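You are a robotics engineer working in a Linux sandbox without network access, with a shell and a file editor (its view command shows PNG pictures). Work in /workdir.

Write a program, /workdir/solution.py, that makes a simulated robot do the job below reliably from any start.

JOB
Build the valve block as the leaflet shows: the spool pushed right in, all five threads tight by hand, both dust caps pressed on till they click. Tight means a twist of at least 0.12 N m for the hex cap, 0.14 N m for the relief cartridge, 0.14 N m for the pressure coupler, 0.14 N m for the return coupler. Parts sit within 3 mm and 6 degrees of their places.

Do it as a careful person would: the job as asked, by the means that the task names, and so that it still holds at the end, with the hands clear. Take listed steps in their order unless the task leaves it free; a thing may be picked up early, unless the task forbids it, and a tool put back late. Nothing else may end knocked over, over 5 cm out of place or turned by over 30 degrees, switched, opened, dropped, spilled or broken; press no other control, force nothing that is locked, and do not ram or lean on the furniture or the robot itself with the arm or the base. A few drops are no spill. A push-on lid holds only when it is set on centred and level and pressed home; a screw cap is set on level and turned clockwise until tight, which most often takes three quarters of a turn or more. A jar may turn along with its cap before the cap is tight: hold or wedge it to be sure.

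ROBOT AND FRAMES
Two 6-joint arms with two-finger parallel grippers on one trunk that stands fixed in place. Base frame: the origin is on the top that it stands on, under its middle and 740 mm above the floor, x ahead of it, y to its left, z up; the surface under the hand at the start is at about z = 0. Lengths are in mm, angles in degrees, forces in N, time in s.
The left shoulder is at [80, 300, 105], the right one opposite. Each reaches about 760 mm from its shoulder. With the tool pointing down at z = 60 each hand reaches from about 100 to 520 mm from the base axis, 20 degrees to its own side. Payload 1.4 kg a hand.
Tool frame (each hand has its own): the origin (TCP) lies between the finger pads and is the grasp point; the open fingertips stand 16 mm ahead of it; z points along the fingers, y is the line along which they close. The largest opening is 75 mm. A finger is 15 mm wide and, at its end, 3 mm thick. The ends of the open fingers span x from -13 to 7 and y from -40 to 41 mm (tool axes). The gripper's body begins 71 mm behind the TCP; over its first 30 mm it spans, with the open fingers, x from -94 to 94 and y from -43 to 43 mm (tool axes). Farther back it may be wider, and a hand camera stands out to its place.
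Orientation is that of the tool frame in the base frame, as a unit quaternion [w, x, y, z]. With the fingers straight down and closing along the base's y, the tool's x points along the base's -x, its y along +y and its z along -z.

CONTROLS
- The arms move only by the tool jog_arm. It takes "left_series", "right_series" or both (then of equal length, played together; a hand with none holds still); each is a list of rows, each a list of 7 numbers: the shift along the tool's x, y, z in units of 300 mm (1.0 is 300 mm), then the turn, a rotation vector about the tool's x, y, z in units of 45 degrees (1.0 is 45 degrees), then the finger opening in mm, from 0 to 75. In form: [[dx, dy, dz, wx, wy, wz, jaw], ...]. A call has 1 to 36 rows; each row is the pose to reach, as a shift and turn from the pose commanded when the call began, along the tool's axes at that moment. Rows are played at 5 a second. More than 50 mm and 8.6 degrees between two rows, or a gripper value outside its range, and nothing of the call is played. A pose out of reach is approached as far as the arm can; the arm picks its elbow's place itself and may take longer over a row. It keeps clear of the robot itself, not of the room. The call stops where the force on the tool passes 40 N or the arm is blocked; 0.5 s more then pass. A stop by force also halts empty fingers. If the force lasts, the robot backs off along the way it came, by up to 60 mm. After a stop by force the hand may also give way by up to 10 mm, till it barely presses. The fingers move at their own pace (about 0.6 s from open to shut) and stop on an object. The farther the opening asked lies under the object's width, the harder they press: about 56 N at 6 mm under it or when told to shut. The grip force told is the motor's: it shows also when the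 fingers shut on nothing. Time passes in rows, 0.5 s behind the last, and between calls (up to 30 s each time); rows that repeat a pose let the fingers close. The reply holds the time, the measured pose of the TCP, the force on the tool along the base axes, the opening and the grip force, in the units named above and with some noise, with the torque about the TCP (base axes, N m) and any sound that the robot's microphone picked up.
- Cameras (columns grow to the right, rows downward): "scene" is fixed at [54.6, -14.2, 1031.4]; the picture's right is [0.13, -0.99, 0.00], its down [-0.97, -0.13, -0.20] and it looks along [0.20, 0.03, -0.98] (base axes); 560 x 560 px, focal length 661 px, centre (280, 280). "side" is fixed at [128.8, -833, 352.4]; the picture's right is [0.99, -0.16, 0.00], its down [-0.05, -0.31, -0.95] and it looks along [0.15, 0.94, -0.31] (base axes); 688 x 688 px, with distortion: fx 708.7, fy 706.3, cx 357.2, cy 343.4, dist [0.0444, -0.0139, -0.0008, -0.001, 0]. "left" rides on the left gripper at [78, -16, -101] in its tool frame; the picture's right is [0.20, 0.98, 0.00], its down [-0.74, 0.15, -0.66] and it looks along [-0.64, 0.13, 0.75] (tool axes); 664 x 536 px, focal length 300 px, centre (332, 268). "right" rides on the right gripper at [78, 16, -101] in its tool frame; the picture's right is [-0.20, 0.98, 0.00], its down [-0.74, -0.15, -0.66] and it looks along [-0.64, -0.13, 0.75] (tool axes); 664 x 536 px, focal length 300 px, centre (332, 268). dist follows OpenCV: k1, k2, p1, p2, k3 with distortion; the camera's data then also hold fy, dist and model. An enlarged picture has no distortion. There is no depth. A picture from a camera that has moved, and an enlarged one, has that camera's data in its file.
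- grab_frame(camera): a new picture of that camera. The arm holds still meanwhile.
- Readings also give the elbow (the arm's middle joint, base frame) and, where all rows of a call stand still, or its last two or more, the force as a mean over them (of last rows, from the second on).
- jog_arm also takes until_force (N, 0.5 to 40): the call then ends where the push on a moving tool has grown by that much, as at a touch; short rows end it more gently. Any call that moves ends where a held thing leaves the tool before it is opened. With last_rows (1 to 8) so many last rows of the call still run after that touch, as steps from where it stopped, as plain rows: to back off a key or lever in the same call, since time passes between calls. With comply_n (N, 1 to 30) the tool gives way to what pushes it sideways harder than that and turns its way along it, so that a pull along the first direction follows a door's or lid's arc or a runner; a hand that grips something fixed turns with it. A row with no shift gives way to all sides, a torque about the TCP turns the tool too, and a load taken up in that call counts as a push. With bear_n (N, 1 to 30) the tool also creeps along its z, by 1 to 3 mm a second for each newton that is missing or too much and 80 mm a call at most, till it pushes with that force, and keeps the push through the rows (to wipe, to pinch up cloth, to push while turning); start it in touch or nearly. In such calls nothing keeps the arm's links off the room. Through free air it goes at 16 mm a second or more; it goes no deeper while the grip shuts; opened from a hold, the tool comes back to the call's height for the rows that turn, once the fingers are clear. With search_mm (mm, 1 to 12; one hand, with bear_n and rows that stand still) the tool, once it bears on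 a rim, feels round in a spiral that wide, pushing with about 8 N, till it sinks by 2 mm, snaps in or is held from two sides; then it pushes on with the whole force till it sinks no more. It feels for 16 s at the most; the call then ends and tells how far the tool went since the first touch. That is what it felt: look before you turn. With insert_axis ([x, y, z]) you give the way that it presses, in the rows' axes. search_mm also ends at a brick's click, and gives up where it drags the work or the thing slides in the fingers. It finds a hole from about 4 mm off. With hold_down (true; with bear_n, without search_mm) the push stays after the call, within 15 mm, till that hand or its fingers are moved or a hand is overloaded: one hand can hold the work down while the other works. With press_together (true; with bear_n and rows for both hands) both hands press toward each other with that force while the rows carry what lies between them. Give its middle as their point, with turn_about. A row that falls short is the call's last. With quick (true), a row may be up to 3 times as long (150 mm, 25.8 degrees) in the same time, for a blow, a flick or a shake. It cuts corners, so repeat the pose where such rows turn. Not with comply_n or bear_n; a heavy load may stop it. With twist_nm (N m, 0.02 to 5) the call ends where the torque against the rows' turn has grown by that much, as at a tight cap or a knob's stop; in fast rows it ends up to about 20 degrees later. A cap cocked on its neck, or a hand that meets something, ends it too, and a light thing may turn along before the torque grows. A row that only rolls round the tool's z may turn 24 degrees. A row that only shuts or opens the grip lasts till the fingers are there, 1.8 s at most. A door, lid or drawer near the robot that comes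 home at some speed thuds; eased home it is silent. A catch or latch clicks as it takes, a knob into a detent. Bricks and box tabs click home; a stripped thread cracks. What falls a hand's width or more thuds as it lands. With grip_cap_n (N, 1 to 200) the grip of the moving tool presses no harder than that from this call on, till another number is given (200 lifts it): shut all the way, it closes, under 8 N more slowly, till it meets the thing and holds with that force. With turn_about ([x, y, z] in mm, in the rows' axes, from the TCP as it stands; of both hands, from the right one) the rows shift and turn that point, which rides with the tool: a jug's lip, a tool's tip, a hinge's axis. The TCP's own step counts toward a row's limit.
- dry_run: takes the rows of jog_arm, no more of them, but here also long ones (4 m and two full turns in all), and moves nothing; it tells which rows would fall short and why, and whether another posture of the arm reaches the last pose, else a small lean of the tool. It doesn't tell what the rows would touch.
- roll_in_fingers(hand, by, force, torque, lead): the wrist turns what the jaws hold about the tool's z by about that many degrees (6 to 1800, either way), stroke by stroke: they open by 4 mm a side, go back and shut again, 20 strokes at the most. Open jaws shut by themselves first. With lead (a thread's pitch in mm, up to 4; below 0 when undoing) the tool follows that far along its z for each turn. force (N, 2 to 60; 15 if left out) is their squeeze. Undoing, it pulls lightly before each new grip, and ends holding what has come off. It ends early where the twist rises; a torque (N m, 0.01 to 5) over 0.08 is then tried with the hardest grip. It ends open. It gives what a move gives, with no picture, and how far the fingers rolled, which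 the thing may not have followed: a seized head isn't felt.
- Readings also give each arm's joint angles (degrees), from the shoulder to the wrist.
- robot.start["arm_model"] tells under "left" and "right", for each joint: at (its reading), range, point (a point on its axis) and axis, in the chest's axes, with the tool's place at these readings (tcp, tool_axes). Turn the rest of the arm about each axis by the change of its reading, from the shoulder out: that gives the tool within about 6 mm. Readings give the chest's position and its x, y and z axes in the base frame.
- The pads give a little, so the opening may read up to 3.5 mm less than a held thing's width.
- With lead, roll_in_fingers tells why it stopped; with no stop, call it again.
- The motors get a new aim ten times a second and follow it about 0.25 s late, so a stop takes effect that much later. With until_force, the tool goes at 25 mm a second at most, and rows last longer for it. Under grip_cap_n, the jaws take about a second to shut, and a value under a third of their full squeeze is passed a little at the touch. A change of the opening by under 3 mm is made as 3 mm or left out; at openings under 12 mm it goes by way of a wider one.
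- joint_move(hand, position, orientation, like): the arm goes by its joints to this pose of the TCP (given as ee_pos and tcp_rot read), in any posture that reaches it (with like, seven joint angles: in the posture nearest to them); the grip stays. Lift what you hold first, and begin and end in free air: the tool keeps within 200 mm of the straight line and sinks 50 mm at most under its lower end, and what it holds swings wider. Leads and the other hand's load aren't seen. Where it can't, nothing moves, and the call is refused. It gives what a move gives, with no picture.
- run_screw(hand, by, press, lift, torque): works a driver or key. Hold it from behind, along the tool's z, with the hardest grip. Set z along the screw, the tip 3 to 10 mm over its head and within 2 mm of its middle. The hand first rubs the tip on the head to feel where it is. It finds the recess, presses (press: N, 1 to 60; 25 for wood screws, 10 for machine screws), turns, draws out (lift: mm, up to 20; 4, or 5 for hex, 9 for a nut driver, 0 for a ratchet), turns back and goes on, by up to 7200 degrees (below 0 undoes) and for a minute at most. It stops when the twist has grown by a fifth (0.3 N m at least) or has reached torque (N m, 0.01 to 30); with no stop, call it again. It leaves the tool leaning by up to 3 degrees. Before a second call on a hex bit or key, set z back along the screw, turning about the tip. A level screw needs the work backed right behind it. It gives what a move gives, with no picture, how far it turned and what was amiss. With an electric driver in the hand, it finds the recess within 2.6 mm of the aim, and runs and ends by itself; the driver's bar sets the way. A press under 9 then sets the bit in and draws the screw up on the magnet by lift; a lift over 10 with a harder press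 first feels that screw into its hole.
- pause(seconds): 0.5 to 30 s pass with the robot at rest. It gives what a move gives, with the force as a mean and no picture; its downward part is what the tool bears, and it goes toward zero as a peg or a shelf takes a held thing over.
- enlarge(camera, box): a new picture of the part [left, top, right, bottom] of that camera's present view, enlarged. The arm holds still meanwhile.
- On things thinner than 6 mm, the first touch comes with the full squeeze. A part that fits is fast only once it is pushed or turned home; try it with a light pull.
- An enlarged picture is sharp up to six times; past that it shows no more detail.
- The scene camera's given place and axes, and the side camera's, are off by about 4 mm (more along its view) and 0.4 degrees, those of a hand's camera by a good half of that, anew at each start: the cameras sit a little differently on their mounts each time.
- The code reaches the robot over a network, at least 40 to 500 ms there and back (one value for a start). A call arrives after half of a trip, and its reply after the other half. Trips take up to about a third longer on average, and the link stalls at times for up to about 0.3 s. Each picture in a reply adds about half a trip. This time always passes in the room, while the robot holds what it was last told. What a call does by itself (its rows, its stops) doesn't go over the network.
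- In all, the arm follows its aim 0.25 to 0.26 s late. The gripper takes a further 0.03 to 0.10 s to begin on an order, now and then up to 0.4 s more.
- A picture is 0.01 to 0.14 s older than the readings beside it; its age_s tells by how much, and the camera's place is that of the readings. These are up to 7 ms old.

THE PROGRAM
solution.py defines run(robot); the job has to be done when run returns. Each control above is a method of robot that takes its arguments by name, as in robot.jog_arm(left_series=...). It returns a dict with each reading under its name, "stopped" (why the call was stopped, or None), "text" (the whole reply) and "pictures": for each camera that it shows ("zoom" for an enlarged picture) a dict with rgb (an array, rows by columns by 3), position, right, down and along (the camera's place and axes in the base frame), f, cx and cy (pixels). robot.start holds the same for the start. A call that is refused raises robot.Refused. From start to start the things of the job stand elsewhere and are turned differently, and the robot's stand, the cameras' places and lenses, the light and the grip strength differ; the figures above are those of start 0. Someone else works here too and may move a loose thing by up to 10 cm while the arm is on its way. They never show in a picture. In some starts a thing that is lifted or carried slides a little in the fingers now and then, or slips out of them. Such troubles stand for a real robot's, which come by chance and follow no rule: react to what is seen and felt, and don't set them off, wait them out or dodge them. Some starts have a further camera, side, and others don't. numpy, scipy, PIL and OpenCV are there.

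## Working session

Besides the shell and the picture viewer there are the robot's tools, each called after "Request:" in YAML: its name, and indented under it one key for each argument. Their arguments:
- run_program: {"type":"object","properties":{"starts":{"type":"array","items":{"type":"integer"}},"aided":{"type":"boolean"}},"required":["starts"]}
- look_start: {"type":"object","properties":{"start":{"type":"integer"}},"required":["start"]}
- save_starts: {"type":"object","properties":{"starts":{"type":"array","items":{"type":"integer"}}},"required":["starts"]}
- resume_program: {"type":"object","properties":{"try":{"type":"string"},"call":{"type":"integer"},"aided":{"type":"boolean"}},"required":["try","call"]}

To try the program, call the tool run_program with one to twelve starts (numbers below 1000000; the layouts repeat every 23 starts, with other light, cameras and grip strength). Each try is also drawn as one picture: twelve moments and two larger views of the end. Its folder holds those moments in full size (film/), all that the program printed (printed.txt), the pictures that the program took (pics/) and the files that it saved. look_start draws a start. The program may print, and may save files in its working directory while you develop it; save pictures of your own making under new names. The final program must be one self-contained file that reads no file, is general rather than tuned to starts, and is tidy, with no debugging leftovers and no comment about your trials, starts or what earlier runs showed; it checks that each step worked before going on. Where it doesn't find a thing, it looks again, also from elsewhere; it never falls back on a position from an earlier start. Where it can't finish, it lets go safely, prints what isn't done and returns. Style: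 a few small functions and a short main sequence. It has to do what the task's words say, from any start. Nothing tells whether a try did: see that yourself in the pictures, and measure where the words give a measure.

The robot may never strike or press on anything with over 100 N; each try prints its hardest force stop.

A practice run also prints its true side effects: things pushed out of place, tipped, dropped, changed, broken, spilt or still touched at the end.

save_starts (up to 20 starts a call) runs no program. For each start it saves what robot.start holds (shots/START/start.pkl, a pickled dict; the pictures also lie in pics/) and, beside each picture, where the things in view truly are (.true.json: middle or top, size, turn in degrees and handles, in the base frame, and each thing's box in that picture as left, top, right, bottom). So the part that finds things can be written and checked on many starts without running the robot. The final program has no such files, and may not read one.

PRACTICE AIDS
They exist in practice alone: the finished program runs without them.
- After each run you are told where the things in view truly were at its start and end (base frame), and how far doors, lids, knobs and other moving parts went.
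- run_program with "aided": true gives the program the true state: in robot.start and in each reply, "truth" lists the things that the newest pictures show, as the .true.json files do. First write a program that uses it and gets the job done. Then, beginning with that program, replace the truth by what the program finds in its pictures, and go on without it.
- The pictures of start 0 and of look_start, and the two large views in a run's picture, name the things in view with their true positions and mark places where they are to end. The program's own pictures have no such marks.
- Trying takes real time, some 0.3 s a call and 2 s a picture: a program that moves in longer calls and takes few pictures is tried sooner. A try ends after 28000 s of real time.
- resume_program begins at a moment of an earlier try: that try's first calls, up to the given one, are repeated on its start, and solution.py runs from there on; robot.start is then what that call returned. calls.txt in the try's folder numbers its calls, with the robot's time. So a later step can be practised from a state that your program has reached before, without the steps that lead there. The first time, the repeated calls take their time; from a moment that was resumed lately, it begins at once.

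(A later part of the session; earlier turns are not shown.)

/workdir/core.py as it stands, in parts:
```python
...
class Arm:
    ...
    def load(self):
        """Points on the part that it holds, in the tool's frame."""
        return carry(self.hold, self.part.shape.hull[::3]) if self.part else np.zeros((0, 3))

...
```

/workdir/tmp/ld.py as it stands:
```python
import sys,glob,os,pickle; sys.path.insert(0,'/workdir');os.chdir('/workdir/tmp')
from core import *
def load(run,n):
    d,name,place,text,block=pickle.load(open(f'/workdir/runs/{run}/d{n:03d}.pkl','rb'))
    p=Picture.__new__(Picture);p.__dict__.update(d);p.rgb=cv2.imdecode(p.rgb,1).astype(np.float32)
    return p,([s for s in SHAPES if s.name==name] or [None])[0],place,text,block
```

View /workdir/tmp/o.png

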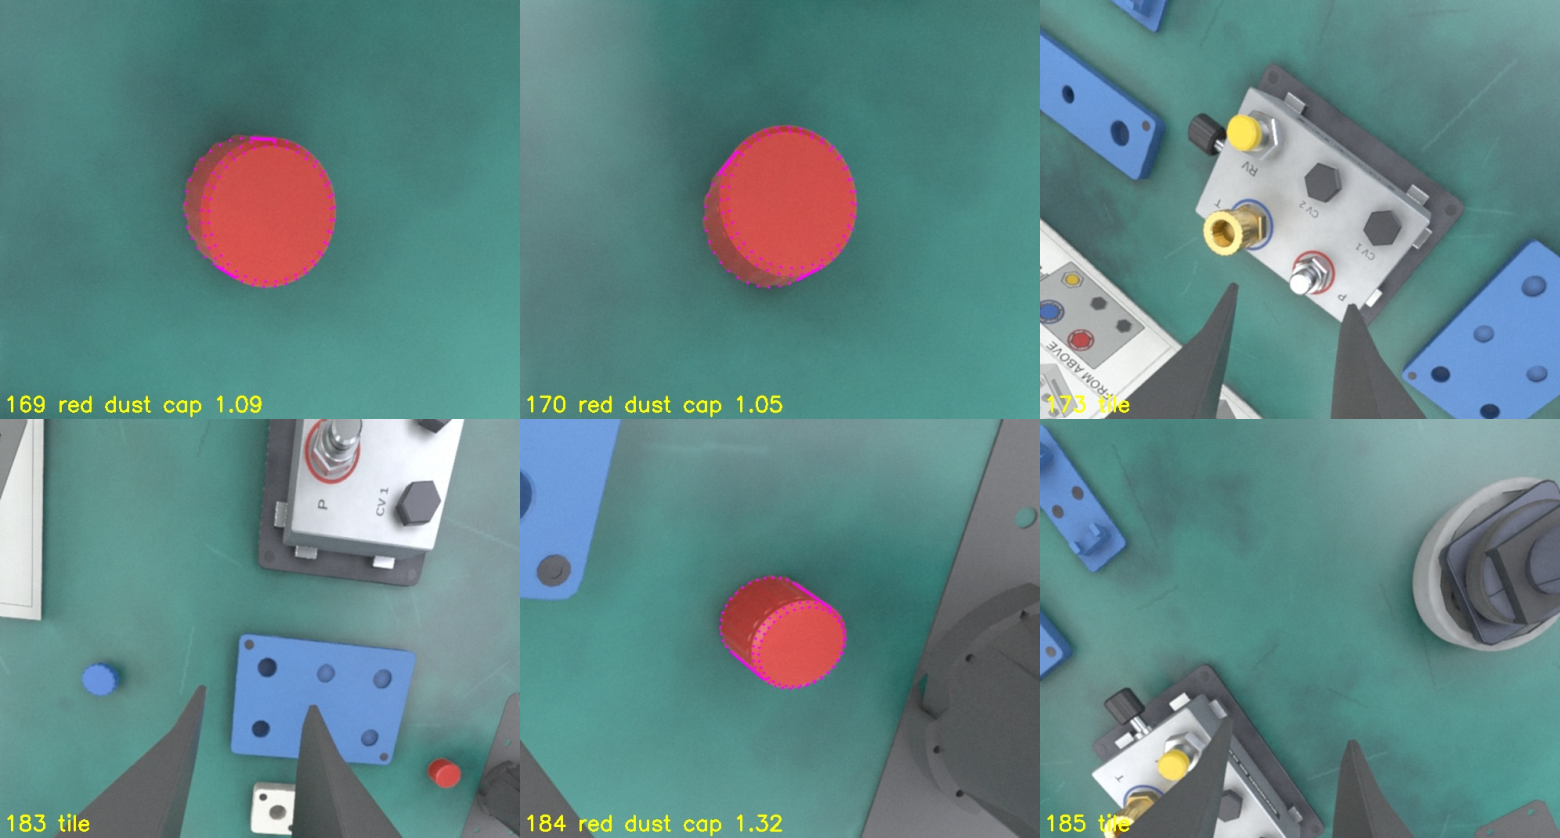

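```bash
cd /workdir && for s in 137 135; do echo "--- $s"; tmp/L 023_start$s 200 | awk '/== red/{p=1} /== blue/{p=0} p' | grep -v 'feed\|settle\|lower\|#' | head -30; done; echo --- 141; tmp/L 023_start141 200 | awk '/== blue/{p=1} p' | grep -v 'feed\|settle\|lower\|#' | head -30; ls -t tmp | head -40; ls runs
```

```text
--- 137
4203/296 == red dust cap at P
4212/298 rivals [('red ', 0, 0.84, 1.4), ('red ', 178, 0.5, 0.88), ('red ', 91, 0.25, 0.23)]
4213/299 direct left 33.057917562975405
4213/299 move left 33 True pitch 15.0
4213/299 play 23.677846607115047 23.8 [8.7 8.7 8.7 8.7]
4219/300 pre 0.67 [-0.3 0.4 1.]
4224/300 grip 23.1 23.677846607115047
4230/300 in hand 0.76 [-0.3 -0.1 1.4] 0.4 23.1
4256/304 register 0.85 [-0.5 0.5 0.3]
4258/305 in hand 0.8 [-0.1 0. 0.1] 0.1 23.1
4258/305 set_in -7.4 1.3
4312/305 stop: None ['heard: snap']
4317/305 register 0.88 [-0.1 -0.6 0.2]
4320/305 in hand 0.81 [-0. 0. -0.1] 0.7 23.1
4320/305 set_in 13.9 0.2
4334/306 register 0.95 [0.3 -0.7 0.3]
4339/307 look_in [0.79, 0.76, 0.62] [13.7 0.4 0.6] [([-30, 29, 88], 0)]
--- 135
4120/307 == red dust cap at P
4128/309 rivals [('red ', 0, 0.87, 1.34), ('red ', 179, 0.52, 0.92), ('red ', 90, 0.26, 0.23)]
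4129/309 direct left 54.82813145120582
4129/309 move left 55 True pitch 30.0
4129/309 play 23.604618900643704 23.8 [5.8 5.8 5.8 5.8]
4136/310 pre 0.75 [-0. -0.1 1.1]
4138/310 !! short left [9.9 2.9 139.8 65.5 3.2 -8.5] [9.8 2.1 138.9 67. 3.4 -8.6] row 5 (row 5: the arm would meet the robot's body; short by 5.0 mm and 0.0 degrees)
4139/310 !! setback the left arm was stopped: it fell short
4152/312 rivals [('red ', 1, 0.85, 1.38), ('red ', 178, 0.46, 0.74), ('red ', 90, 0.27, 0.28)]
4153/313 direct left 100.22297751774462
4172/330 any grasp left 74.71889638160064 69.25950232907525 47.58680391749648
4178/336 any grasp right 74.71889638160064 69.25950232907525 3060.0323485531294
4178/336 move left 75 False pitch 30.0
4178/336 play 23.60416302051974 23.8 [5.1 5.2 5.2 5.2]
4201/337 pre 0.78 [0. 1. 1.1]
4208/337 grip 23.0 23.60416302051974
4213/337 in hand 0.83 [-0.7 0.4 -0.6] 1.8 23.0
4222/337 in hand 0.81 [-0. 0. 0.] 0.1 23.0
4237/339 rivals [('red ', 0, 0.83, 1.47), ('red ', 179, 0.42, 0.67), ('red ', 90, 0.26, 0.25)]
4239/340 direct left 4.4370452886060665
4239/340 move left 4 True pitch 0.0
4239/340 play 23.794198031702123 23.8 [7.2 7.2 7.2 7.2]
4245/340 pre 0.77 [-0.3 0.2 0.2]
4249/340 grip 23.1 23.794198031702123
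4254/341 in hand 0.74 [-0.4 0.4 0.4] 0.8 23.0
4264/341 register 0.97 [-0.9 0.2 0.7]
4266/341 in hand 0.73 [-0.5 0.2 0.6] 0.9 23.0
4266/341 set_in -6.5 0.6
4331/342 stop: None ['heard: snap']
4335/342 register 0.96 [0.5 0.2 0.3]
--- 141
4892/281 == blue dust cap at T
4901/283 rivals [('blue', 0, 0.65, 0.75), ('blue', 0, 0.59, 0.71), ('blue', 178, 0.33, 0.34)]
4902/284 direct left 24.46384873620764
4902/284 move left 24 True pitch 30.0
4902/284 play 25.58940416838013 25.8 [8.1 8.3 8.4 8.6]
4908/284 pre 0.36 [1. 0.2 -0.1]
4912/284 grip 24.8 25.58940416838013
4916/285 slid? 0.41 0.41
4916/285 in hand 0.41 [0. 0.4 -0.5] 0.3 24.8
4933/287 register 0.98 [0.5 -0.5 0.4]
4936/287 slid? 0.52 0.54
4936/287 in hand 0.52 [0.1 0.3 0.3] 1.0 24.6
4936/287 set_in -7.9 0.7
5003/288 register 0.97 [-0.1 -0.3 0.2]
5007/288 slid? 0.52 0.55
5007/288 in hand 0.52 [1.5 -0.4 -1.5] 0.2 24.6
5007/288 set_in 8.0 1.0
5072/289 register 0.95 [-1. -0.9 0.2]
5076/289 in hand 0.55 [0.9 -0.1 -0.9] 0.1 24.6
5076/289 set_in 6.7 1.7
5159/289 register 0.99 [0. -0.1 -0.]
5162/290 in hand 0.61 [-0.6 -0.8 0.2] 0.3 24.6
5162/290 set_in 6.9 1.5
5235/290 register 0.97 [-0. -0. -0.2]
5238/290 in hand 0.62 [0.5 -0.1 -0.6] 0.2 24.6
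5238/290 set_in 6.4 1.6
5317/291 register 0.99 [-0.2 0.1 0.]
5321/291 in hand 0.59 [-0.2 -0.1 0.1] 0.3 24.6
5321/291 set_in 6.7 1.4
5339/292 register 0.84 [0.2 -0.1 0.1]
mem.txt
o.png
e4.py
x33.py
x15.out
x32.out
x32.pkl
x32.py
e3.py
x31.py
e2.py
x30.py
e1.py
box2.npy
x29.py
x28.py
x27.py
x26.py
box.npy
x24.py
x25.py
x23.py
x22.py
x21.py
b.txt
a.txt
x15.py
sub.py
e40.py
x20.py
x19.py
x18.py
x17.py
x16_10.txt
x16_18.txt
x16_19.txt
x16_21.txt
x16_15.txt
x16_14.txt
x16_22.txt
003_start7
004_start0
005_start0
005_start1
005_start13
005_start3
006_start0
007_start0
008_start0
008_start20
009_start0
009_start20
010_start1
010_start16
011_start1
011_start13
011_start22
012_start11
012_start13
012_start16
013_start10
013_start16
013_start20
013_start21
013_start23
013_start3
013_start4
013_start6
014_start49
014_start50
014_start56
014_start64
014_start66
014_start67
015_start0
015_start1
016_start0
017_start115
017_start116
017_start117
017_start118
017_start119
017_start120
017_start121
017_start122
018_start117
018_start119
018_start120
019_start123
019_start124
019_start125
019_start127
019_start128
019_start129
019_start131
019_start132
019_start133
019_start134
019_start136
019_start137
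020_start127
021_start123
021_start124
021_start125
021_start127
022_start123
022_start124
022_start125
022_start127
023_start126
023_start127
023_start128
023_start131
023_start132
023_start135
023_start136
023_start137
023_start141
023_start142
023_start144
023_start145
```

```bash
cd /workdir && for s in 127 131 132 135 137 126 141 142 144 145; do echo "--- $s"; tmp/L 023_start$s 250 | grep '!! short.*row\|!! setback\|view failed\|refused\|fell short' ; done; cat tmp/x15.py tmp/x18.py
```

```text
--- 127
2399/192 !! short left [-80.1 46. 63.4 62.9 16.4 -13.7] [-80.5 45.2 61.9 64.2 16.6 -14.] row 5 (row 5: the arm would meet the robot's body; short by 6.0 mm and 0.0 degrees)
2400/192 !! setback the left arm was stopped: it fell short
3245/251 !! short right [90.4 -24.8 151.2 16.1 4.5 3.4] [90.5 -25.7 149.2 18.9 4.4 3.9] row 5 (row 5: the arm would meet the robot's body; short by 5.0 mm and 0.0 degrees)
3246/251 !! setback the right arm was stopped: it fell short
--- 131
2963/282 !! setback the right arm was stopped: it fell short
--- 132
2154/177 !! setback the relief cartridge isn't where it was
--- 135
4138/310 !! short left [9.9 2.9 139.8 65.5 3.2 -8.5] [9.8 2.1 138.9 67. 3.4 -8.6] row 5 (row 5: the arm would meet the robot's body; short by 5.0 mm and 0.0 degrees)
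4139/310 !! setback the left arm was stopped: it fell short
--- 137
--- 126
--- 141
3128/210 !! setback the right arm was stopped: stopped in row 6 (right hand): the held thing left the tool; the commanded pose is now the measured one
--- 142
--- 144
1214/155 !! setback the poppet at CV1 doesn't go in
2188/238 !! setback the right arm was stopped: stopped in row 7 (right hand): the held thing left the tool; the commanded pose is now the measured one
--- 145
2777/273 !! setback the relief cartridge isn't where it was
3577/339 !! setback the right arm was stopped: stopped in row 7 (right hand): the held thing left the tool; the commanded pose is now the measured one
from x18 import *
for s in map(int,sys.argv[1:]):
    t0=time.time();b=setup(s);out=[]
    for st in STEPS:
        ps=[p for p in b.parts if p.shape is st.shape and not p.fitted]
        if not ps: out.append('?');continue
        p=ps[0];mouth=b.block@st.local;goal,hover=mouth@pose(-st.entry*Z),pose((st.entry+8)*mouth[:3,2]);o=''
        if st.shape is SPOOL: p.place=max(dev.truth_poses(p.truth),key=lambda P:P[:3,2]@b.block[:3,0])
        try:
            for k in range(4):
                p.tries=1;m,d=plan_move(b,p,goal,pose(15*Z)@hover);o+='%d%s'%(m.cost,'' if d else '>')
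                if d: break
                p.place=m.put@inv(m.take)@p.place
            p.place=mouth@pose(-st.seat*Z);p.fitted=True
            if st.kind==SCREW: o+='/%d'%plan_strokes(b,p,p.place)[2]
        except Setback as e: o+='FAIL';p.place=mouth@pose(-st.seat*Z);p.fitted=True
        out.append(o)
    print(s,' '.join(out),round(time.time()-t0),flush=True)
from ld import *
import dev,core,time
core.log=lambda *a:None
def setup(s):
    r=dev.Fake(s);b=Bench(r);tr=r.start['truth'];tb=[t for t in tr if t['name']=='valve block'][0];b.block=pose(np.array(tb['centre'])*(X+Y),Z*tb['yaw'])
    t=dev.truth(r.start,'leaflet')[0];b.leaf=pose(np.array(t['centre'])*(X+Y),Z*t['yaw'])@pose(-96.5*Y);b.furnish(b.leaf,460);dev.add_parts(b,tr)
    if s+23<40:
        for t in dev.Fake(s+23).start['truth']:
            if dev.shape_of(t) and min(norm(p.middle()-t['centre']) for p in b.parts)>5: dev.add_parts(b,[t])
    return b
if __name__=='__main__':
  for s in range(23):
    b=setup(s);print(s,twist(b.block)[[0,1,5]],'leaf',twist(inv(b.block)@b.leaf)[[0,1,5]],[a.foot[:2,3] for a in b.arms][0],len(b.parts),'far',max(min(norm(p.middle()-a.foot[:3,3]) for a in b.arms) for p in b.parts).round(),'near',min(min(norm(p.middle()-a.foot[:3,3]) for a in b.arms) for p in b.parts).round())
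  print(b.arms[0].limits)
```

```bash
cd /workdir/tmp && for f in e1.py e2.py e3.py e4.py x29.py x30.py; do echo "#### $f"; cat $f; done; ls ../runs/016_start0 ../runs/020_start127 ../runs/021_start123 ../runs/022_start123 | head -60
```

```text
#### e1.py
from sub import *
sub('a_geometry','''def distance(points, solids):''','''def cage(low, high):
    """Points along the edges of a box."""
    grid = np.array(list(itertools.product(*(np.linspace(a, b, (b - a) // 22 + 2) for a, b in zip(low, high)))))
    return grid[((grid == low) | (grid == high)).sum(1) > 1]


def distance(points, solids):''')
between('c_kinematics','FINGER = np.array','def chain','''FINGER = np.array([(-88, -98, 27), (-55, -98, 22), (-42, -74, 19), (-30, -56, 15), (-18, -38, 11), (-8, -26, 8),
                   (0, -19, 6.5), (6, -14, 5), (12, -9, 4), (TIP, -6, 2)])
# The boxes by which the robot keeps clear of itself: the shut fingers, the rest of the right hand, the first two links.
FINGER_CAGE = np.vstack([cage((-23, -9, -22), (11, 9, 13)), cage((-83, -21, -74), (8, 21, -31)), cage((-98, -10, -90), (6, 10, -59))])
HAND_CAGE = np.vstack([cage((-98, -47, -90), (6, 47, -59)), cage((-72, -29, -188), (-17, 29, -92)),
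                       cage((56, 7, -131), (98, 33, -102)), cage((-8, -4, -132), (70, 21, -110))])
TRUNK = [(pose((7, 0, 107)), (94, 54, 68)), (pose((0, 0, 140)), (80, 50, 320))]


''')
sub('c_kinematics',', cage((-98, -10, -90), (6, 10, -59))])','])')
sub('c_kinematics','''cage((-83, -21, -74), (8, 21, -31))''','''cage((-83, -21, -90), (8, 21, -31))''')
between('c_kinematics','def finger_outline','','''def spread_apart(points, opening):
    """Points on the shut fingers as they stand at one opening, or at each of several."""
    return points + np.multiply.outer(opening, np.sign(points) * Y / 2)


def finger_outline(opening):
    """Points on the surface of both fingers, in the tool's frame."""
    points = [(x, side * y, z) for z, heel, thick in FINGER for side in (-1, 1)
              for x, y in ((6.5, 0.01), (6.5, thick), (heel / 2 + 3, thick), (heel, 0.01), (heel, thick * 0.6))]
    return spread_apart(np.array(points), opening)


def body_balls(side):
    """Balls (link, middle, radius) that cover the arm from the elbow to the fingers; link 6 is the tool."""
    balls = [(6, (x, y, -73), 17) for x in (-88, -60, -30, -2) for y in (-33, -11, 11, 33)]
    balls += [(6, (-44, 0, z), 33) for z in (-105, -135, -165)]
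    balls += [(6, (88, side * 18, -112), 18), (6, (50, side * 12, -118), 9), (6, (15, side * 7, -121), 9)]
    balls += [(3, (-70, 0, 72), 42), (3, (-40, 0, 72), 38), (3, (0, 0, 35), 38)]
    balls += [(2, (-60, 0, z), 38) for z in (245, 195, 145, 95, 45)] + [(2, (0, 0, 0), 42)]
    return [np.array(column) for column in zip(*balls)]


def trunk_solids(frames):
    return [solid(frame @ place, size) for frame, (place, size) in zip(frames, TRUNK)]


''')
sub('d_arm','''    def screens(self):''','''    def hand_gap(self, frames, opening, solids=()):
        """How far the boxes of the hand keep from the arm's first links, and from solids."""
        cages = spread_apart(FINGER_CAGE, opening), HAND_CAGE * (1, self.side, 1)
        hand = np.concatenate([carry(frames[:, 6], points) for points in cages], 1)
        own = [distance(carry(inv(frames[:, link]), hand), [solid(*box)]) for link, box in enumerate(TRUNK)]
        return np.min([distance(hand, solids), *own], (0, 2))

    def screens(self):''')
sub('d_arm','''        self.errors, self.fix, self.sightings = ERROR_MEAN, np.eye(4), []
''','''        self.errors, self.fix, self.sightings = ERROR_MEAN, np.eye(4), []
        self.refused = [np.full(6, np.inf)]  # postures that the robot wouldn't take
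''')
between('d_arm','''            try:
                self.read(self.robot.jog_arm''','''        return False

    def follow''','''            try:
                self.read(self.robot.jog_arm(**{self.name + "_series": rows}, **options))
                self.aim, stop = part[-1], self.reply["stopped"]
                short = self.reply.get(f"{self.name} hand out of reach, approached as far as the arm can")
                if not stop and self.lag() > 2.5:
                    log("!! lag", self.aim, self.q, self.strained) #dbg
                    self.read(self.robot.pause(seconds=1))
            except self.robot.Refused as refusal:
                stop, short = str(refusal), None
                log("!! refused", stop, self.aim, self.q, ends[:3]) #dbg
            if stop or "heard" in self.reply["text"]: log("    stop:", str(stop)[:150], [l for l in self.reply["text"].splitlines() if "heard" in l]) #dbg
            if short or not stop and self.lag() > 4: log("!! short", self.name, self.aim, self.q, short) #dbg
            if not stop and self.lag() > (1.5 if short else 8):
                stop = "it fell short"
                self.refused.append(self.aim)
            if stop or short:
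                self.resync()
            if stop and "torque" in stop:
                return True
            if stop:
                raise Setback(f"the {self.name} arm was stopped: {stop}")
''')
between('h_bench','MAST = [','class Bench','''MAST = [solid(np.eye(4), (90, 90, 140), 45), solid(pose((0, 0, 60), Y * -18) @ pose(Z * 250), (60, 60, 500), 30)]
FOOT = [(72, 200, 16), (72, 72, 140)]  # an arm's plate and its base


''')
sub('h_bench','''        self.block, self.station, self.parts = None, MAST, []
''','''        self.stand = MAST + [solid(arm.foot, size) for arm in self.arms for size in FOOT]
        self.guarded = [MAST[1], solid(np.eye(4), (82, 78, 126))] + [solid(arm.foot, (64, 204, 118)) for arm in self.arms]
        self.block, self.station, self.parts = None, self.stand, []
''')
sub('h_bench','''self.station = MAST + [solid(self.block''','''self.station = self.stand + [solid(self.block''')
between('h_bench','''        """Least gap of the fingers''','''    def gaps''','''        """Least gap of the fingers (and their load), and of the rest of the arm, in each of the postures (n, 6).

        The robot also holds a hand off its own body, by boxes and by its bare readings."""
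        other, frames, radii = self.other(arm), arm.frames(q), arm.balls[2]
        parked, balls = other.frames(PARKED), arm.ball_middles(frames)
        fingers = np.concatenate([carry(frames[:, 6], points) for points in (finger_outline(opening), load)], 1)
        solids = solids + trunk_solids(parked)
        body = [(np.minimum(distance(balls, solids), balls[..., 2]) - radii).min(1),
                (norm(balls[:, :, None] - other.ball_middles(parked)) - radii[:, None] - radii).min((1, 2)) - 25,
                arm.hand_gap(frames, opening) + 4,
                arm.hand_gap(arm.foot @ chain(q), opening, self.guarded + trunk_solids(other.foot @ chain(PARKED))) + 7]
        return np.minimum(distance(fingers, solids), fingers[..., 2]).min(1), np.min(body, 0)

''')
sub('h_bench','np.linspace(0, 1, 21)[1:-1, None]','np.linspace(0, 1, 31)[1:-1, None]')
sub('i_plan','''        tight = 6 * np.maximum(5 - fingers, 0) + 1.5 * np.maximum(20 - body, 0) + np.maximum(15 - leeway[able], 0)
        cost[able] = tight + 60 * np.abs(flat[able, 2, 1]) + 0.03 * np.abs(q[0, able, 5]) + 3 * BARRED * ((fingers < 1) | (body < 5))
''','''        tight = 6 * np.maximum(5 - fingers, 0) + np.interp(body, (5, 12, 20), (60, 12, 0)) + np.maximum(15 - leeway[able], 0)
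        refused = np.abs(q[:, able, None] - np.array(arm.refused)).max(-1).min((0, 2)) < 6
        barred = (fingers < 1) | (body < 5) | refused
        cost[able] = tight + 60 * np.abs(flat[able, 2, 1]) + 0.03 * np.abs(q[0, able, 5]) + 3 * BARRED * barred
''')
#### e2.py
from sub import *
sub('g_parts','''    dark = np.clip(1 - 3 * (green - np.log(usual + 10)), 0, 1)
    return np.dstack([grey, grey * dark, -5''','''    shade = np.log(usual + 10) - green
    black = np.maximum(grey * np.minimum(1 + 3 * shade, 1), 2.5 * shade - 1.2 - 5 * np.maximum(blueness, 0))
    return np.dstack([grey, black, -5''')
sub('g_parts','''def guess_parts(picture, point, reach, cell):
    """Ways in which a part may rest near a point, the likeliest first."""''','''def guess_parts(picture, point, shapes, reach, cell):
    """Ways in which a part of one of these shapes may rest near a point, the likeliest first."""''')
sub('g_parts','    for shape in SHAPES:\n        rim','    for shape in shapes:\n        rim')
sub('g_parts','else 1, 10 * cell):','else 1, min(10, 500 / shape.length) * cell):')
between('g_parts','def recognise','''    log("    rivals"''','''def recognise(picture, point, shapes):
    """The part that a close picture shows at a point of its support."""
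    rivals, fine = [], Overhead(picture, point + 10 * Z, 75, 0.5)

    def refined(guess, wide):
        place, met = fit_part(picture, guess.shape, guess.place, (2, 2, 2, 4, 4, 6), wide=wide)
        return Part(guess.shape, place, fine.match(guess.shape, place)[0], met)

    for part in guess_parts(picture, point, shapes, 16, 1):
        alike = [other.place[:3, 2] @ part.place[:3, 2] for other in rivals if other.shape is part.shape]
        if len(rivals) < 9 and len(alike) < 6 and max(alike, default=0) < 0.9:
            rivals.append(part)
    rivals = sorted((refined(part, False) for part in rivals), key=lambda part: -part.score)
    rivals += [refined(part, True) for part in rivals[:2] if part.score > 0.18 and rivals[0].trust() < 1]
''')
sub('e_shapes','''    def __init__(self, shape, place, score=1):
        self.shape, self.place, self.score = shape, place, score
        self.met, self.fitted, self.tries = 1, False, 0''','''    def __init__(self, shape, place, score=1, met=1):
        self.shape, self.place, self.score, self.met = shape, place, score, met
        self.fitted, self.tries = False, 0''')
sub('h_bench','recognise(picture, middle - 10 * Z)','recognise(picture, middle - 10 * Z, bench.loose())')
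sub('h_bench','guess_parts(picture, spot, 26, 1.5)','guess_parts(picture, spot, bench.loose(), 26, 1.5)')
sub('h_bench','''    def obstacles(self''','''    def loose(self):
        """The shapes of which a part is still to be fitted."""
        return list(collections.Counter(KIT) - collections.Counter(part.shape for part in self.parts if part.fitted))

    def obstacles(self''')
sub('e_shapes','SHAPES = POPPET, SPRING, HEX_CAP, CARTRIDGE, PRESSURE, RETURN, SPOOL, RED_CAP, BLUE_CAP','KIT = 2 * [POPPET, SPRING, HEX_CAP] + [CARTRIDGE, SPOOL, PRESSURE, RETURN, RED_CAP, BLUE_CAP]\nSHAPES = KIT[3:] #dbg')
sub('j_job','survey(bench, [step.shape for step in todo], ','survey(bench, KIT, ')
#### e3.py
from sub import *
sub('e_shapes','(0, 64, 180), 11','(0, 64, 90, 180), 11')
sub('e_shapes','(0, 61, 180), 12','(0, 61, 90, 180), 12')
sub('i_plan','if part.shape.flats else level','if part.shape.flats and abs(place[2, 2]) > 0.9 else level')
#### e4.py
from sub import *
sub('h_bench','''        arm.follow(path, opening)

    def park''','''        arm.follow(path, opening)
        arm.resync()

    def park''')
sub('i_plan','''def grasps(shape):''','''@functools.cache
def grasps(shape):''')
sub('i_plan','''    costs = strain(bench, arm, tools, part.shape.girth + PLAYS[-2], [part]) + 25 * blind''','''    costs = strain(bench, arm, tools, girths(part.shape) + PLAYS[-2], [part]) + 25 * blind''')
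sub('i_plan','strain(bench, arm, tools, part.shape.girth + 8, [part, *host], away)','strain(bench, arm, tools, girths(part.shape) + 8, [part, *host], away)')
sub('i_plan','''def strain(''','''@functools.cache
def girths(shape):
    """How wide a part is between the fingers at each pitch."""
    return shape.span(grasps(shape))[:, None]


def strain(''')
sub('i_plan','tools, girths = part.place @ holds','tools, spans = part.place @ holds')
sub('i_plan','strain(bench, arm, tools, girths + PLAYS[-1]','strain(bench, arm, tools, spans + PLAYS[-1]')
sub('i_plan','8 * (girths - shape.span','8 * (spans - shape.span')
#### x29.py
from x28 import *
keep=KB!=3;FB=FB[keep][:1300];x=x0.copy();n=6*len(hand);idx=list(range(n+30))+[len(x)-1]
res=lambda x:gaps(x,FB)
for it in range(7):
    r=res(x);J=np.array([(res(x+.5*np.eye(len(x))[i])-r)/.5 for i in idx]).T;w=1/(1+(r/5)**2)
    x[idx]-=np.linalg.solve(J.T*w@J+(.3+.1)*np.eye(len(idx)),J.T@(w*r)+.1*(x-x0)[idx]);print(it,np.quantile(r,[.02,.1,.25,.5,.75,.9,.98]),flush=True)
np.save('box2.npy',x);print(x[:-1].reshape(-1,6).round(),x[-1])
#### x30.py
from x28 import *
b=setup(0);arm=b.arms[1];o=b.arms[0];S=b.guarded+trunk_solids(o.foot@chain(PARKED));print(len(FINGER_CAGE),len(HAND_CAGE))
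g=arm.hand_gap(FB,32.,S)
for k in range(5): print(k,np.quantile(g[KB==k],[.02,.1,.25,.5,.75,.9,.98]))
print(np.quantile(arm.hand_gap(FF,32.,S),[0,.1,.5,.9]))
import x24
g=arm.hand_gap(x24.FB,75.,S);print(np.quantile(g,[.02,.1,.25,.5,.75,.9,.98]))
../runs/016_start0:
calls.txt
film
film.png
pics
printed.txt
solution.py

../runs/020_start127:
calls.txt
film
film.png
log.txt
pics
printed.txt
solution.py

../runs/021_start123:
calls.txt
dry.pkl
film
film.png
log.txt
pics
printed.txt
solution.py

../runs/022_start123:
calls.txt
dry.pkl
film
film.png
log.txt
pics
printed.txt
solution.py
```

```bash
cd /workdir/tmp && for f in x22.py x23.py x24.py x26.py x27.py x28.py; do echo "#### $f"; cat $f; done; sed -n '/^def run/,$p' ../runs/022_start123/solution.py | tail -60; cat ../runs/022_start123/log.txt | head; cat ld.py
```

```text
#### x22.py
from x21 import *
keys=None
for op in (25,75):
  for use in (25,75):
    H=[pairs(h[0],use,h[2]) for h in hit if h[3]>=9 and h[1]==op];keys=list(H[0]);H=np.array([list(h.values()) for h in H])
    for j,k in enumerate(keys):
        m=H.argmin(1)==j
        if k[0]=='fing' and m.sum()>3: print(op,use,k,m.sum(),np.quantile(H[m,j],[.05,.25,.5,.75,.95,1]))
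for name in arms:
    H=[pairs(*h[:3]) for h in hit if h[3]>=9 and h[0]==name];H=np.array([list(h.values()) for h in H])
    for j,k in enumerate(keys):
        m=H.argmin(1)==j
        if m.sum()>9: print(name,k,m.sum(),np.quantile(H[m,j],[.05,.25,.5,.75,.95,1]))
#### x23.py
from x21 import *
P=[];Q=[]
def pts(name,q):
    arm=arms[name];frames=arm.foot@chain(q);f=carry(frames[...,6,:,:],finger_outline(75)).reshape(-1,3)
    return f*(1,arm.side,1)
for name,op,path,txt in D:
    k=36 if txt is None else int(re.search(r'\(row (\d+)',txt)[1])-1
    if k>8: P.append(pts(name,path[max(8,k-10):k]))
P=np.vstack(P);S=3
def plot(u,v,m,lab):
    im=np.full((600,750,3),255,np.uint8)
    for a in range(-120,130,20): cv2.line(im,(375+a*S,0),(375+a*S,600),(220,220,220) if a else (0,0,255),1)
    for a in range(0,200,20): cv2.line(im,(0,570-a*S),(750,570-a*S),(220,220,220),1)
    x,y=(375+u[m]*S).astype(int),(570-v[m]*S).astype(int);ok=(x>=0)&(x<749)&(y>=0)&(y<599)
    for dx in(0,1):
        for dy in (0,1): im[y[ok]+dy,x[ok]+dx]=0
    cv2.putText(im,lab,(5,25),0,.8,(255,0,0),2);return im
F=P-(60,-300,0)
a=[plot(F[:,0],F[:,2],abs(F[:,1])<25,'foot x-z'),plot(F[:,1],F[:,2],abs(F[:,0])<25,'foot y-z')]
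c=[plot(P[:,0],P[:,2],abs(P[:,1])<20,'mast x-z'),plot(P[:,1],P[:,2],abs(P[:,0]+0.2*P[:,2])<20,'mast y-z')]
cv2.imwrite('o.png',np.vstack([np.hstack(a),np.hstack(c)]))
#### x24.py
from x21 import *
B=[];Fr=[]
for name,op,path,txt in D:
    if txt is None: Fr.append((name,path[-1]));continue
    m=re.search(r'\(row (\d+): ([^;]*); short by ([\d.]+)',txt);k=int(m[1])-1
    if 'body' in m[2] and k>=9: B.append((name,(path[k]+path[k-1])/2,float(m[3])))
def fr(L):
    q=np.array([l[1]*(1 if l[0]=="right" else np.array([-1,1,1,1,-1,-1])) for l in L]);return pose((60,-300,0))@chain(q)
FB,FF=fr(B),fr(Fr)
t=np.linspace(0,1,6);E=np.unique(np.array([np.roll((s,a,c),k) for s in t for a in(0,1) for c in(0,1) for k in range(3)]),axis=0)
hand=[(6,(-22,37,-20),(7,46,16)),(6,(-98,37,-70),(7,60,-20)),(6,(-100,-57,-90),(15,57,-56)),(6,(-77,-33,-190),(-11,33,-90)),(6,(70,0,-130),(106,36,-94)),(6,(0,0,-128),(70,20,-112)),(3,(-110,-40,30),(30,40,110))]
trunk=[('foot',(-44,-108,-50),(44,108,60)),(0,(-40,-40,50),(60,40,145)),(1,(-40,-40,-30),(40,40,300)),('w',(-50,-50,-50),(50,50,70)),('m',(-28,-28,0),(28,28,500))]
x0=np.array([[h[1],h[2]] for h in hand+trunk],float).ravel();x0=np.r_[x0,-18]
def gaps(x,F,full=False):
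    bx=x[:-1].reshape(-1,2,3);out=[]
    for i,(l,_,_) in enumerate(hand):
        p=bx[i,0]+E*(bx[i,1]-bx[i,0])
        if i<2: p=np.vstack([p,p*(1,-1,1)])
        p=carry(F[:,l],p).astype(np.float32);row=[]
        for j,(f,_,_) in enumerate(trunk):
            T=pose((60,-300,0)) if f=='foot' else np.eye(4) if f=='w' else pose((0,0,60),Y*x[-1]) if f=='m' else F[:,f]
            lo,hi=bx[len(hand)+j];d=np.abs(carry(inv(T).astype(np.float32),p)-((lo+hi)/2).astype(np.float32))-((hi-lo)/2).astype(np.float32)
            a,bb,c=d[...,0],d[...,1],d[...,2]
            row.append((np.sqrt(np.maximum(a,0)**2+np.maximum(bb,0)**2+np.maximum(c,0)**2)+np.minimum(np.maximum(np.maximum(a,bb),c),0)).min(1))
        out.append(row)
    out=np.array(out);return out if full else out.min((0,1))
if __name__=='__main__':
  FF=FF[gaps(x0,FF)<15];print(len(FB),len(FF),np.quantile([b[2] for b in B],[0,.1,.5,.9,1]))
  x=x0.copy();res=lambda x:np.r_[gaps(x,FB),np.minimum(gaps(x,FF),0)]
  for it in range(12):
    r=res(x);J=np.array([(res(x+.5*e)-r)/.5 for e in np.eye(len(x))]).T;w=1/(1+(r/(8 if it<4 else 3))**2)
    x=x-np.linalg.solve(J.T*w@J+(.5+.02)*np.eye(len(x)),J.T@(w*r)+.02*(x-x0));print(it,np.quantile(r[:len(FB)],[.02,.1,.25,.5,.75,.9,.98]),(r[len(FB):]<-2).sum(),flush=True)
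  np.save('box.npy',x);print(x[:-1].reshape(-1,6).round(),x[-1]);g=gaps(x,FB,True).reshape(-1,len(FB));print(np.bincount(g.argmin(0),minlength=len(g)).reshape(len(hand),-1))
#### x26.py
from x24 import *
x=np.load('box.npy');H='fing heel body neck cam stalk wrist'.split();T='foot link0 upper mbase mast'.split()
for f in sorted(glob.glob('/workdir/runs/019_*/log.txt')):
    last=None;prev=False
    for l in open(f,errors='ignore'):
        if '!! lag' in l:
            v=np.array([float(t) for t in re.findall(r'-?\d+\.\d*',l.split('lag')[1])]).reshape(3,6);d=v[0]-v[1]
            if np.abs(d).max()>3.5 and (last is None or np.abs(np.abs(d).max()-last)>2.5):
                res=[]
                for m in (1,np.array([-1,1,1,1,-1,-1])):
                    g=gaps(x,pose((60,-300,0))@chain(v[1:2]*m),True)[...,0];i,j=np.unravel_index(g.argmin(),g.shape);res.append((round(float(g.min())),H[i],T[j]))
                print(f[-11:-8],l.split()[0],v[1],d,res,round(float(arms['right'].leeway(v[1]))))
            last=np.abs(d).max()
#### x27.py
from x18 import *
for s in range(23):
    b=setup(s);G=[solid(np.eye(4),(86,86,130))]+[solid(a.foot,(68,208,116)) for a in b.arms]
    out=[]
    for p in b.parts:
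        d=[distance(p.middle()[None],[g])[0] for g in G]
        if min(d)<90: out.append('%s %s %s d=%d'%(p.shape.name[:6],p.middle().round(),'MLR'[np.argmin(d)],min(d)))
    print(s,b.arms[0].foot[:2,3],twist(b.block)[[0,1,5]],out)
#### x28.py
from x18 import *
import re,glob,pickle,collections
D=[d for f in glob.glob('/workdir/runs/022_*/dry.pkl') for d in pickle.load(open(f,'rb'))]
M=np.array([-1,1,1,1,-1,-1]);B=[];Fr=[];why=collections.Counter()
for name,op,path,txt,kind,oq in D:
    path=path*(1 if name=='right' else M)
    if txt is None: Fr.append((path[-1],kind));why[kind,'free']+=1;continue
    m=re.search(r'\(row (\d+): ([^;]*); short by ([\d.]+)',txt);k=int(m[1])-1;why[kind,m[2][:32],k>=9]+=1
    if 'meet' in m[2] and k>=9: B.append(((path[k]+path[k-1])/2,kind,float(m[3])))
fr=lambda L:pose((60,-300,0))@chain(np.array([l[0] for l in L]))
FB,FF=fr(B),fr(Fr);KB=np.array([b[1] for b in B])
t=np.linspace(0,1,6);E=np.unique(np.array([np.roll((s,a,c),k) for s in t for a in(0,1) for c in(0,1) for k in range(3)]),axis=0)
hand=[(6,(-23,16,-20),(9,24,14)),(6,(-84,16,-72),(10,36,-31)),(6,(-96,-50,-90),(7,50,-58)),(6,(-75,-34,-190),(-17,26,-95)),(6,(57,6,-130),(99,31,-102)),(6,(-10,-6,-124),(73,20,-108)),(3,(-102,-32,34),(35,35,103))]
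trunk=[('foot',(-34,-104,-50),(34,104,58)),(0,(-40,-25,70),(52,25,140)),(1,(-40,-25,-23),(38,25,300)),('w',(-43,-40,-50),(41,42,65)),('m',(-16,-16,0),(26,16,500)),('of',(-34,-104,-50),(34,104,58)),('o0',(-40,-25,70),(52,25,140)),('o1',(-40,-25,-23),(38,25,300))]
x0=np.array([[h[1],h[2]] for h in hand+trunk],float).ravel();x0=np.r_[x0,-20]
OF=pose((60,300,0))@chain(PARKED)
def gaps(x,F,full=False):
    bx=x[:-1].reshape(-1,2,3);out=[]
    for i,(l,_,_) in enumerate(hand):
        p=bx[i,0]+E*(bx[i,1]-bx[i,0])
        if i<2: p=np.vstack([p,p*(1,-1,1)])
        p=carry(F[:,l],p).astype(np.float32);row=[]
        for j,(f,_,_) in enumerate(trunk):
            T={'foot':pose((60,-300,0)),'w':np.eye(4),'m':pose((0,0,60),Y*x[-1]),'of':pose((60,300,0)),'o0':OF[0],'o1':OF[1]}[f] if isinstance(f,str) else F[:,f]
            lo,hi=bx[len(hand)+j];d=np.abs(carry(inv(T).astype(np.float32),p)-((lo+hi)/2).astype(np.float32))-((hi-lo)/2).astype(np.float32)
            a,bb,c=d[...,0],d[...,1],d[...,2]
            row.append((np.sqrt(np.maximum(a,0)**2+np.maximum(bb,0)**2+np.maximum(c,0)**2)+np.minimum(np.maximum(np.maximum(a,bb),c),0)).min(1))
        out.append(row)
    out=np.array(out);return out if full else out.min((0,1))
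if __name__=='__main__':
  for k in sorted(why,key=str): print(k,why[k])
  G=gaps(x0,FB,True);g=G.reshape(-1,len(FB));H='fing heel body neck cam stalk wrist'.split();T='foot link0 upper mbase mast ofoot olink0 oupper'.split()
  for k in np.unique(g.argmin(0)):
      m=g.argmin(0)==k
      if m.sum()>3: print(H[k//len(T)],T[k%len(T)],m.sum(),np.quantile(g[k,m],[.05,.25,.5,.75,.95]))
  print('free',np.quantile(gaps(x0,FF),[0,.02,.1,.25,.5]))
    pts=carry(f,np.vstack([(t*X-X/2)*LEAFLET,(t*X-X/2+Z)*LEAFLET,(t*Z-X/2)*LEAFLET,(t*Z+X/2)*LEAFLET]))
    for p in pictures: snap(p,None,f,'leaflet',pts)
def shape_of(t):
    n=t['name']
    if n=='dust cap': return RED_CAP if t['size'][2]<20 else BLUE_CAP
    return {'poppet':POPPET,'poppet spring':SPRING,'hex cap':HEX_CAP,'relief cartridge':CARTRIDGE,'pressure coupler':PRESSURE,'return coupler':RETURN,'control spool':SPOOL}.get(n)
def dev_start(bench):
    DEV['b']=bench;tr=[t for t in bench.robot.start.get('truth',[]) if t['name']=='valve block']
    if tr: DEV['block']=pose(np.array(tr[0]['centre'])*(X+Y),Z*tr[0]['yaw']);log('true block',twist(DEV['block']))
def truth_at(bench,arm,shape):
    if 'block' not in DEV: return ''
    r=bench.robot.grab_frame(camera=arm.name)
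    return [(carry(inv(DEV['block']),np.array([t['centre']]))[0].round().astype(int).tolist(),t['tilt']) for t in r['truth'] if shape_of(t) is shape]
def dev_inventory(bench):
    tr=bench.robot.start.get('truth',[])
    for p in bench.parts:
        m=carry(inv(bench.block),p.middle()[None])[0];e=[m-carry(inv(DEV['block']),np.array([t['centre']]))[0] for t in tr if shape_of(t) is p.shape] if 'block' in DEV else []
        log('  part',p.shape.name,round(p.score,2),round(p.trust(),2),m,round(offset(np.eye(4),p.place)[2]),min(e,key=norm) if e else '')
    log('memory',resource.getrusage(resource.RUSAGE_SELF).ru_maxrss//1024)

def run(robot):
    b=Bench(robot);DEV['b']=b
    for a in b.arms: b.park(a)
    seed=int(abs(robot.start['right_joint angles'][1]*1000+robot.start['left_ee_pos'][2]*10+time.time()*1000))%100000;R=np.random.default_rng(seed)
    OP=32.
    for a in b.arms: a.grip(OP)
    TR=[solid(pose((6,0,105)),(92,50,70)),solid(pose((0,0,139)),(78,50,324))]
    def selfgap(arm,q):
        frames=arm.foot@chain(q);fingers=carry(frames[:,6],finger_outline(OP));links,_,radii=arm.balls
        balls=arm.ball_middles(frames);hand=links>=3
        pts=np.concatenate([fingers,balls[:,hand]],1);r=np.r_[np.zeros(fingers.shape[1]),radii[hand]]
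        o=b.other(arm);fo=o.foot@chain(PARKED)
        S=[solid(np.eye(4),(84,80,130)),MAST[1]]+[solid(a.foot,(68,208,116)) for a in b.arms]+[(t[0]@inv(fo[k]),t[1],0) for k,t in enumerate(TR)]
        g=np.min([distance(pts,S)]+[distance(carry(inv(frames[:,k]),pts),[t]) for k,t in enumerate(TR)],0)-r
        return g.min(1),(pts[...,2]-r).min(1)
    out=[];t0=time.time()
    for it in range(900):
        arm=b.arms[it%2];kind=it//2%5
        for _ in range(50):
            n=300;az,tilt,roll=R.uniform(0,(360,55,360),(n,3)).T;tools=spin(Z,az)@spin(Y,tilt)@spin(Z,roll)@DOWN
            c=arm.foot[:3,3] if kind<3 else b.other(arm).foot[:3,3] if kind<4 else 0*X
            tools[:,:3,3]=c+np.c_[R.uniform(-80,160,n),R.uniform(-200,200,n),R.uniform(10,50,n)]
            q=unchain(inv(arm.foot)@tools);q=q[arm.leeway(q)>3]
            if not len(q): continue
            g,f=selfgap(arm,q);q=q[(g>-22)&(g<-6)&(f>-8)]
            if not len(q): continue
            qb=q[0];qa=qb+R.normal(0,7,(200,6));qa=qa[arm.leeway(qa)>3]
            if not len(qa): continue
            g,f=selfgap(arm,qa);qa=qa[(g>(55 if kind==3 else 22))&(f>0)]
            if len(qa): break
        else: continue
        qa=qa[norm(qa-qb).argmin()]
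        path=np.vstack([np.linspace(arm.aim,qa,9)[1:],np.linspace(qa,qb,29)[1:]])
        steps=inv(arm.read_pose(arm.aim))@arm.read_pose(path)
        rows=[[*row,OP] for row in (twist(steps)/([300]*3+[45]*3)).tolist()]
        try: r=robot.dry_run(**{arm.name+'_series':rows})
        except robot.Refused as e: log(e);continue
        out.append((arm.name,OP,path,r.get(arm.name+' hand would fall short'),kind,b.other(arm).q))
        if time.time()-t0>500: break
    pickle.dump(out,open('dry.pkl','wb'));log(len(out),robot.pause(seconds=.5)['time'])
510/21 836 112.5
import sys,glob,os,pickle; sys.path.insert(0,'/workdir');os.chdir('/workdir/tmp')
from core import *
def load(run,n):
    d,name,place,text,block=pickle.load(open(f'/workdir/runs/{run}/d{n:03d}.pkl','rb'))
    p=Picture.__new__(Picture);p.__dict__.update(d);p.rgb=cv2.imdecode(p.rgb,1).astype(np.float32)
    return p,([s for s in SHAPES if s.name==name] or [None])[0],place,text,block
```

```bash
cd /workdir && grep -h -i -m3 'error' runs/01[3-7]*/log.txt runs/01[0-4]*/printed.txt 2>/dev/null | head -30; cat dev.py; sed -n 1,12p runs/023_start128/calls.txt | cut -c1-300; python3 - <<'E'
import pickle,collections,re
D=pickle.load(open('runs/022_start123/dry.pkl','rb'))
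print([d[3] for d in D[:12]])
E
```

```text
import sys,pickle,time
from core import *
np.set_printoptions(precision=2,suppress=True,linewidth=220)
T0=time.time()
def log(*a):
    with open('log.txt','a') as f: print('%6.1f'%(time.time()-T0),*a,file=f)
def truth(r,name): return [t for t in r['truth'] if t['name']==name]
def setup(robot):
    b=Bench(robot);t=truth(robot.start,'valve block')[0]
    b.block=pose(np.array(t['centre'])*(X+Y),Z*t['yaw'])
    t=truth(robot.start,'leaflet')[0];b.leaflet=pose(np.array(t['centre'])*(X+Y),Z*t['yaw'])@pose(-96.5*Y)
    return b
def shape_of(t):
    n=t['name']
    if n=='dust cap': return RED_CAP if t['size'][2]<20 else BLUE_CAP
    return {'poppet':POPPET,'poppet spring':SPRING,'hex cap':HEX_CAP,'relief cartridge':CARTRIDGE,'pressure coupler':PRESSURE,'return coupler':RETURN,'control spool':SPOOL}.get(n)
def truth_poses(t):
    s=shape_of(t)
    return [pose(t['centre'])@spin(Z,t['yaw'])@spin(X,k*t['tilt'])@pose(-s.length/2*Z) for k in ((1,-1) if t['tilt']>3 else (1,))]
def draw(p,shape=None,place=None,text='',path=None):
    im=(255*(p.rgb/255)**.75).astype(np.uint8)[:,:,::-1].copy()
    if shape is not None:
        for u in outline(p,shape,place)[1]: cv2.circle(im,tuple((u*16).round().astype(int)),20,(255,0,255),-1,cv2.LINE_AA,4)
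    cv2.putText(im,text,(5,im.shape[0]-10),0,.8,(0,255,255),2)
    if path: cv2.imwrite(path,im)
    return im
def sheet(ims,path,cols=4,w=480):
    ims=[cv2.resize(i,(w,int(w*536/664)),interpolation=cv2.INTER_AREA) for i in ims];ims+=[ims[0]*0]*(-len(ims)%cols)
    cv2.imwrite(path,np.vstack([np.hstack(ims[i:i+cols]) for i in range(0,len(ims),cols)]))
class Fake:
    class Refused(Exception): pass
    def __init__(s,n):
        s.start=pickle.load(open(f'/workdir/shots/{n}/start.pkl','rb'))
        import json,glob
        tr={}
        for f in sorted(glob.glob(f'/workdir/shots/{n}/pics/*.true.json')):
            for t in [v for v in json.load(open(f)).values() if isinstance(v,list)][0]: tr[(t['name'],tuple(t['centre']))]=t
        s.start['truth']=list(tr.values())
    def joint_move(s,**k): return s.start
def add_parts(b,things):
    for t in things:
        if shape_of(t): p=Part(shape_of(t),truth_poses(t)[0]);p.truth=t;b.parts.append(p)
def port(b,n): return b.block@pose((*PORTS[n][:2],60))
def load_survey(run):
    import glob
    things,block,leaflet=pickle.load(open(f'/workdir/runs/{run}/things.pkl','rb'));pics=[]
    for f in sorted(glob.glob(f'/workdir/runs/{run}/s???.pkl')):
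        p,tag,extra=pickle.load(open(f,'rb'));p.rgb=cv2.imdecode(p.rgb,1).astype(np.float32);pics.append((p,tag,extra))
    return things,block,leaflet,pics
1 0.8 s joint_move
2 1.6 s joint_move
3 3.9 s jog_arm
4 4.7 s joint_move
5 6.8 s jog_arm
6 7.6 s joint_move
7 7.8 s grab_frame
8 11.3 s enlarge
9 14.6 s jog_arm
10 15.4 s joint_move
11 15.4 s enlarge
12 17.7 s jog_arm
[None, "row 36 (row 36: the arm would meet the robot's body; short by 3.0 mm and 1.0 degrees; no clear posture reaches the last pose from here; it does with the tool turned by [-2.0, 11.0, -10.0] degrees about the base axes)", "row 24, 25, 26, 27, 28, 29, 30, 31, 32, 33, 34, 35, 36 (row 24: the arm would meet the robot's body; short by 3.0 mm and 1.0 degrees; no clear posture reaches the last pose from here)", "row 26, 27, 28, 29, 30, 31, 32, 33, 34, 35, 36 (row 26: the arm would meet the robot's body; short by 3.0 mm and 1.0 degrees; no clear posture reaches the last pose from here)", "row 25, 26, 27, 28, 29, 30, 31, 32, 33, 34, 35, 36 (row 25: the arm would meet the robot's body; short by 5.0 mm and 1.0 degrees; no clear posture reaches the last pose from here)", "row 34, 35, 36 (row 34: the arm would meet the robot's body; short by 5.0 mm and 1.0 degrees; no clear posture reaches the last pose from here; it does with the tool turned by [-10.0, 9.0, 7.0] degrees about the base axes)", "row 28, 29, 30, 31, 32, 33, 34, 35, 36 (row 28: the arm would meet the robot's body; short by 3.0 mm and 1.0 degrees; no clear posture reaches the last pose from here)", "row 30, 31, 32, 33, 34, 35, 36 (row 30: the arm would meet the robot's body; short by 4.0 mm and 1.0 degrees; no clear posture reaches the last pose from here)", None, "row 8, 9, 10, 11, 12, 13, 14, 15, 16, 17, 18, 19, 20, 21, 22, 23, 24, 25, 26, 27, 28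, 29, 30, 31, 32, 33, 34, 35, 36 (row 8: the arm would meet the robot's body; short by 23.0 mm and 143.0 degrees; another posture of the arm reaches the last pose)", "row 7, 32, 33, 34, 35, 36 (row 7: the arm would meet the robot's body; short by 48.0 mm and 263.0 degrees; no clear posture reaches the last pose from here; it does with the tool turned by [-7.0, -27.0, 11.0] degrees about the base axes)", "row 6, 7, 8, 9, 10, 11, 12, 13, 14, 15, 16, 17, 18, 19, 20, 21, 22, 23, 24, 25, 26, 27, 28, 29, 30, 31, 32, 33, 34, 35, 36 (row 6: the arm would meet the robot's body; short by 7.0 mm and 2.0 degrees; another posture of the arm reaches the last pose)"]
```

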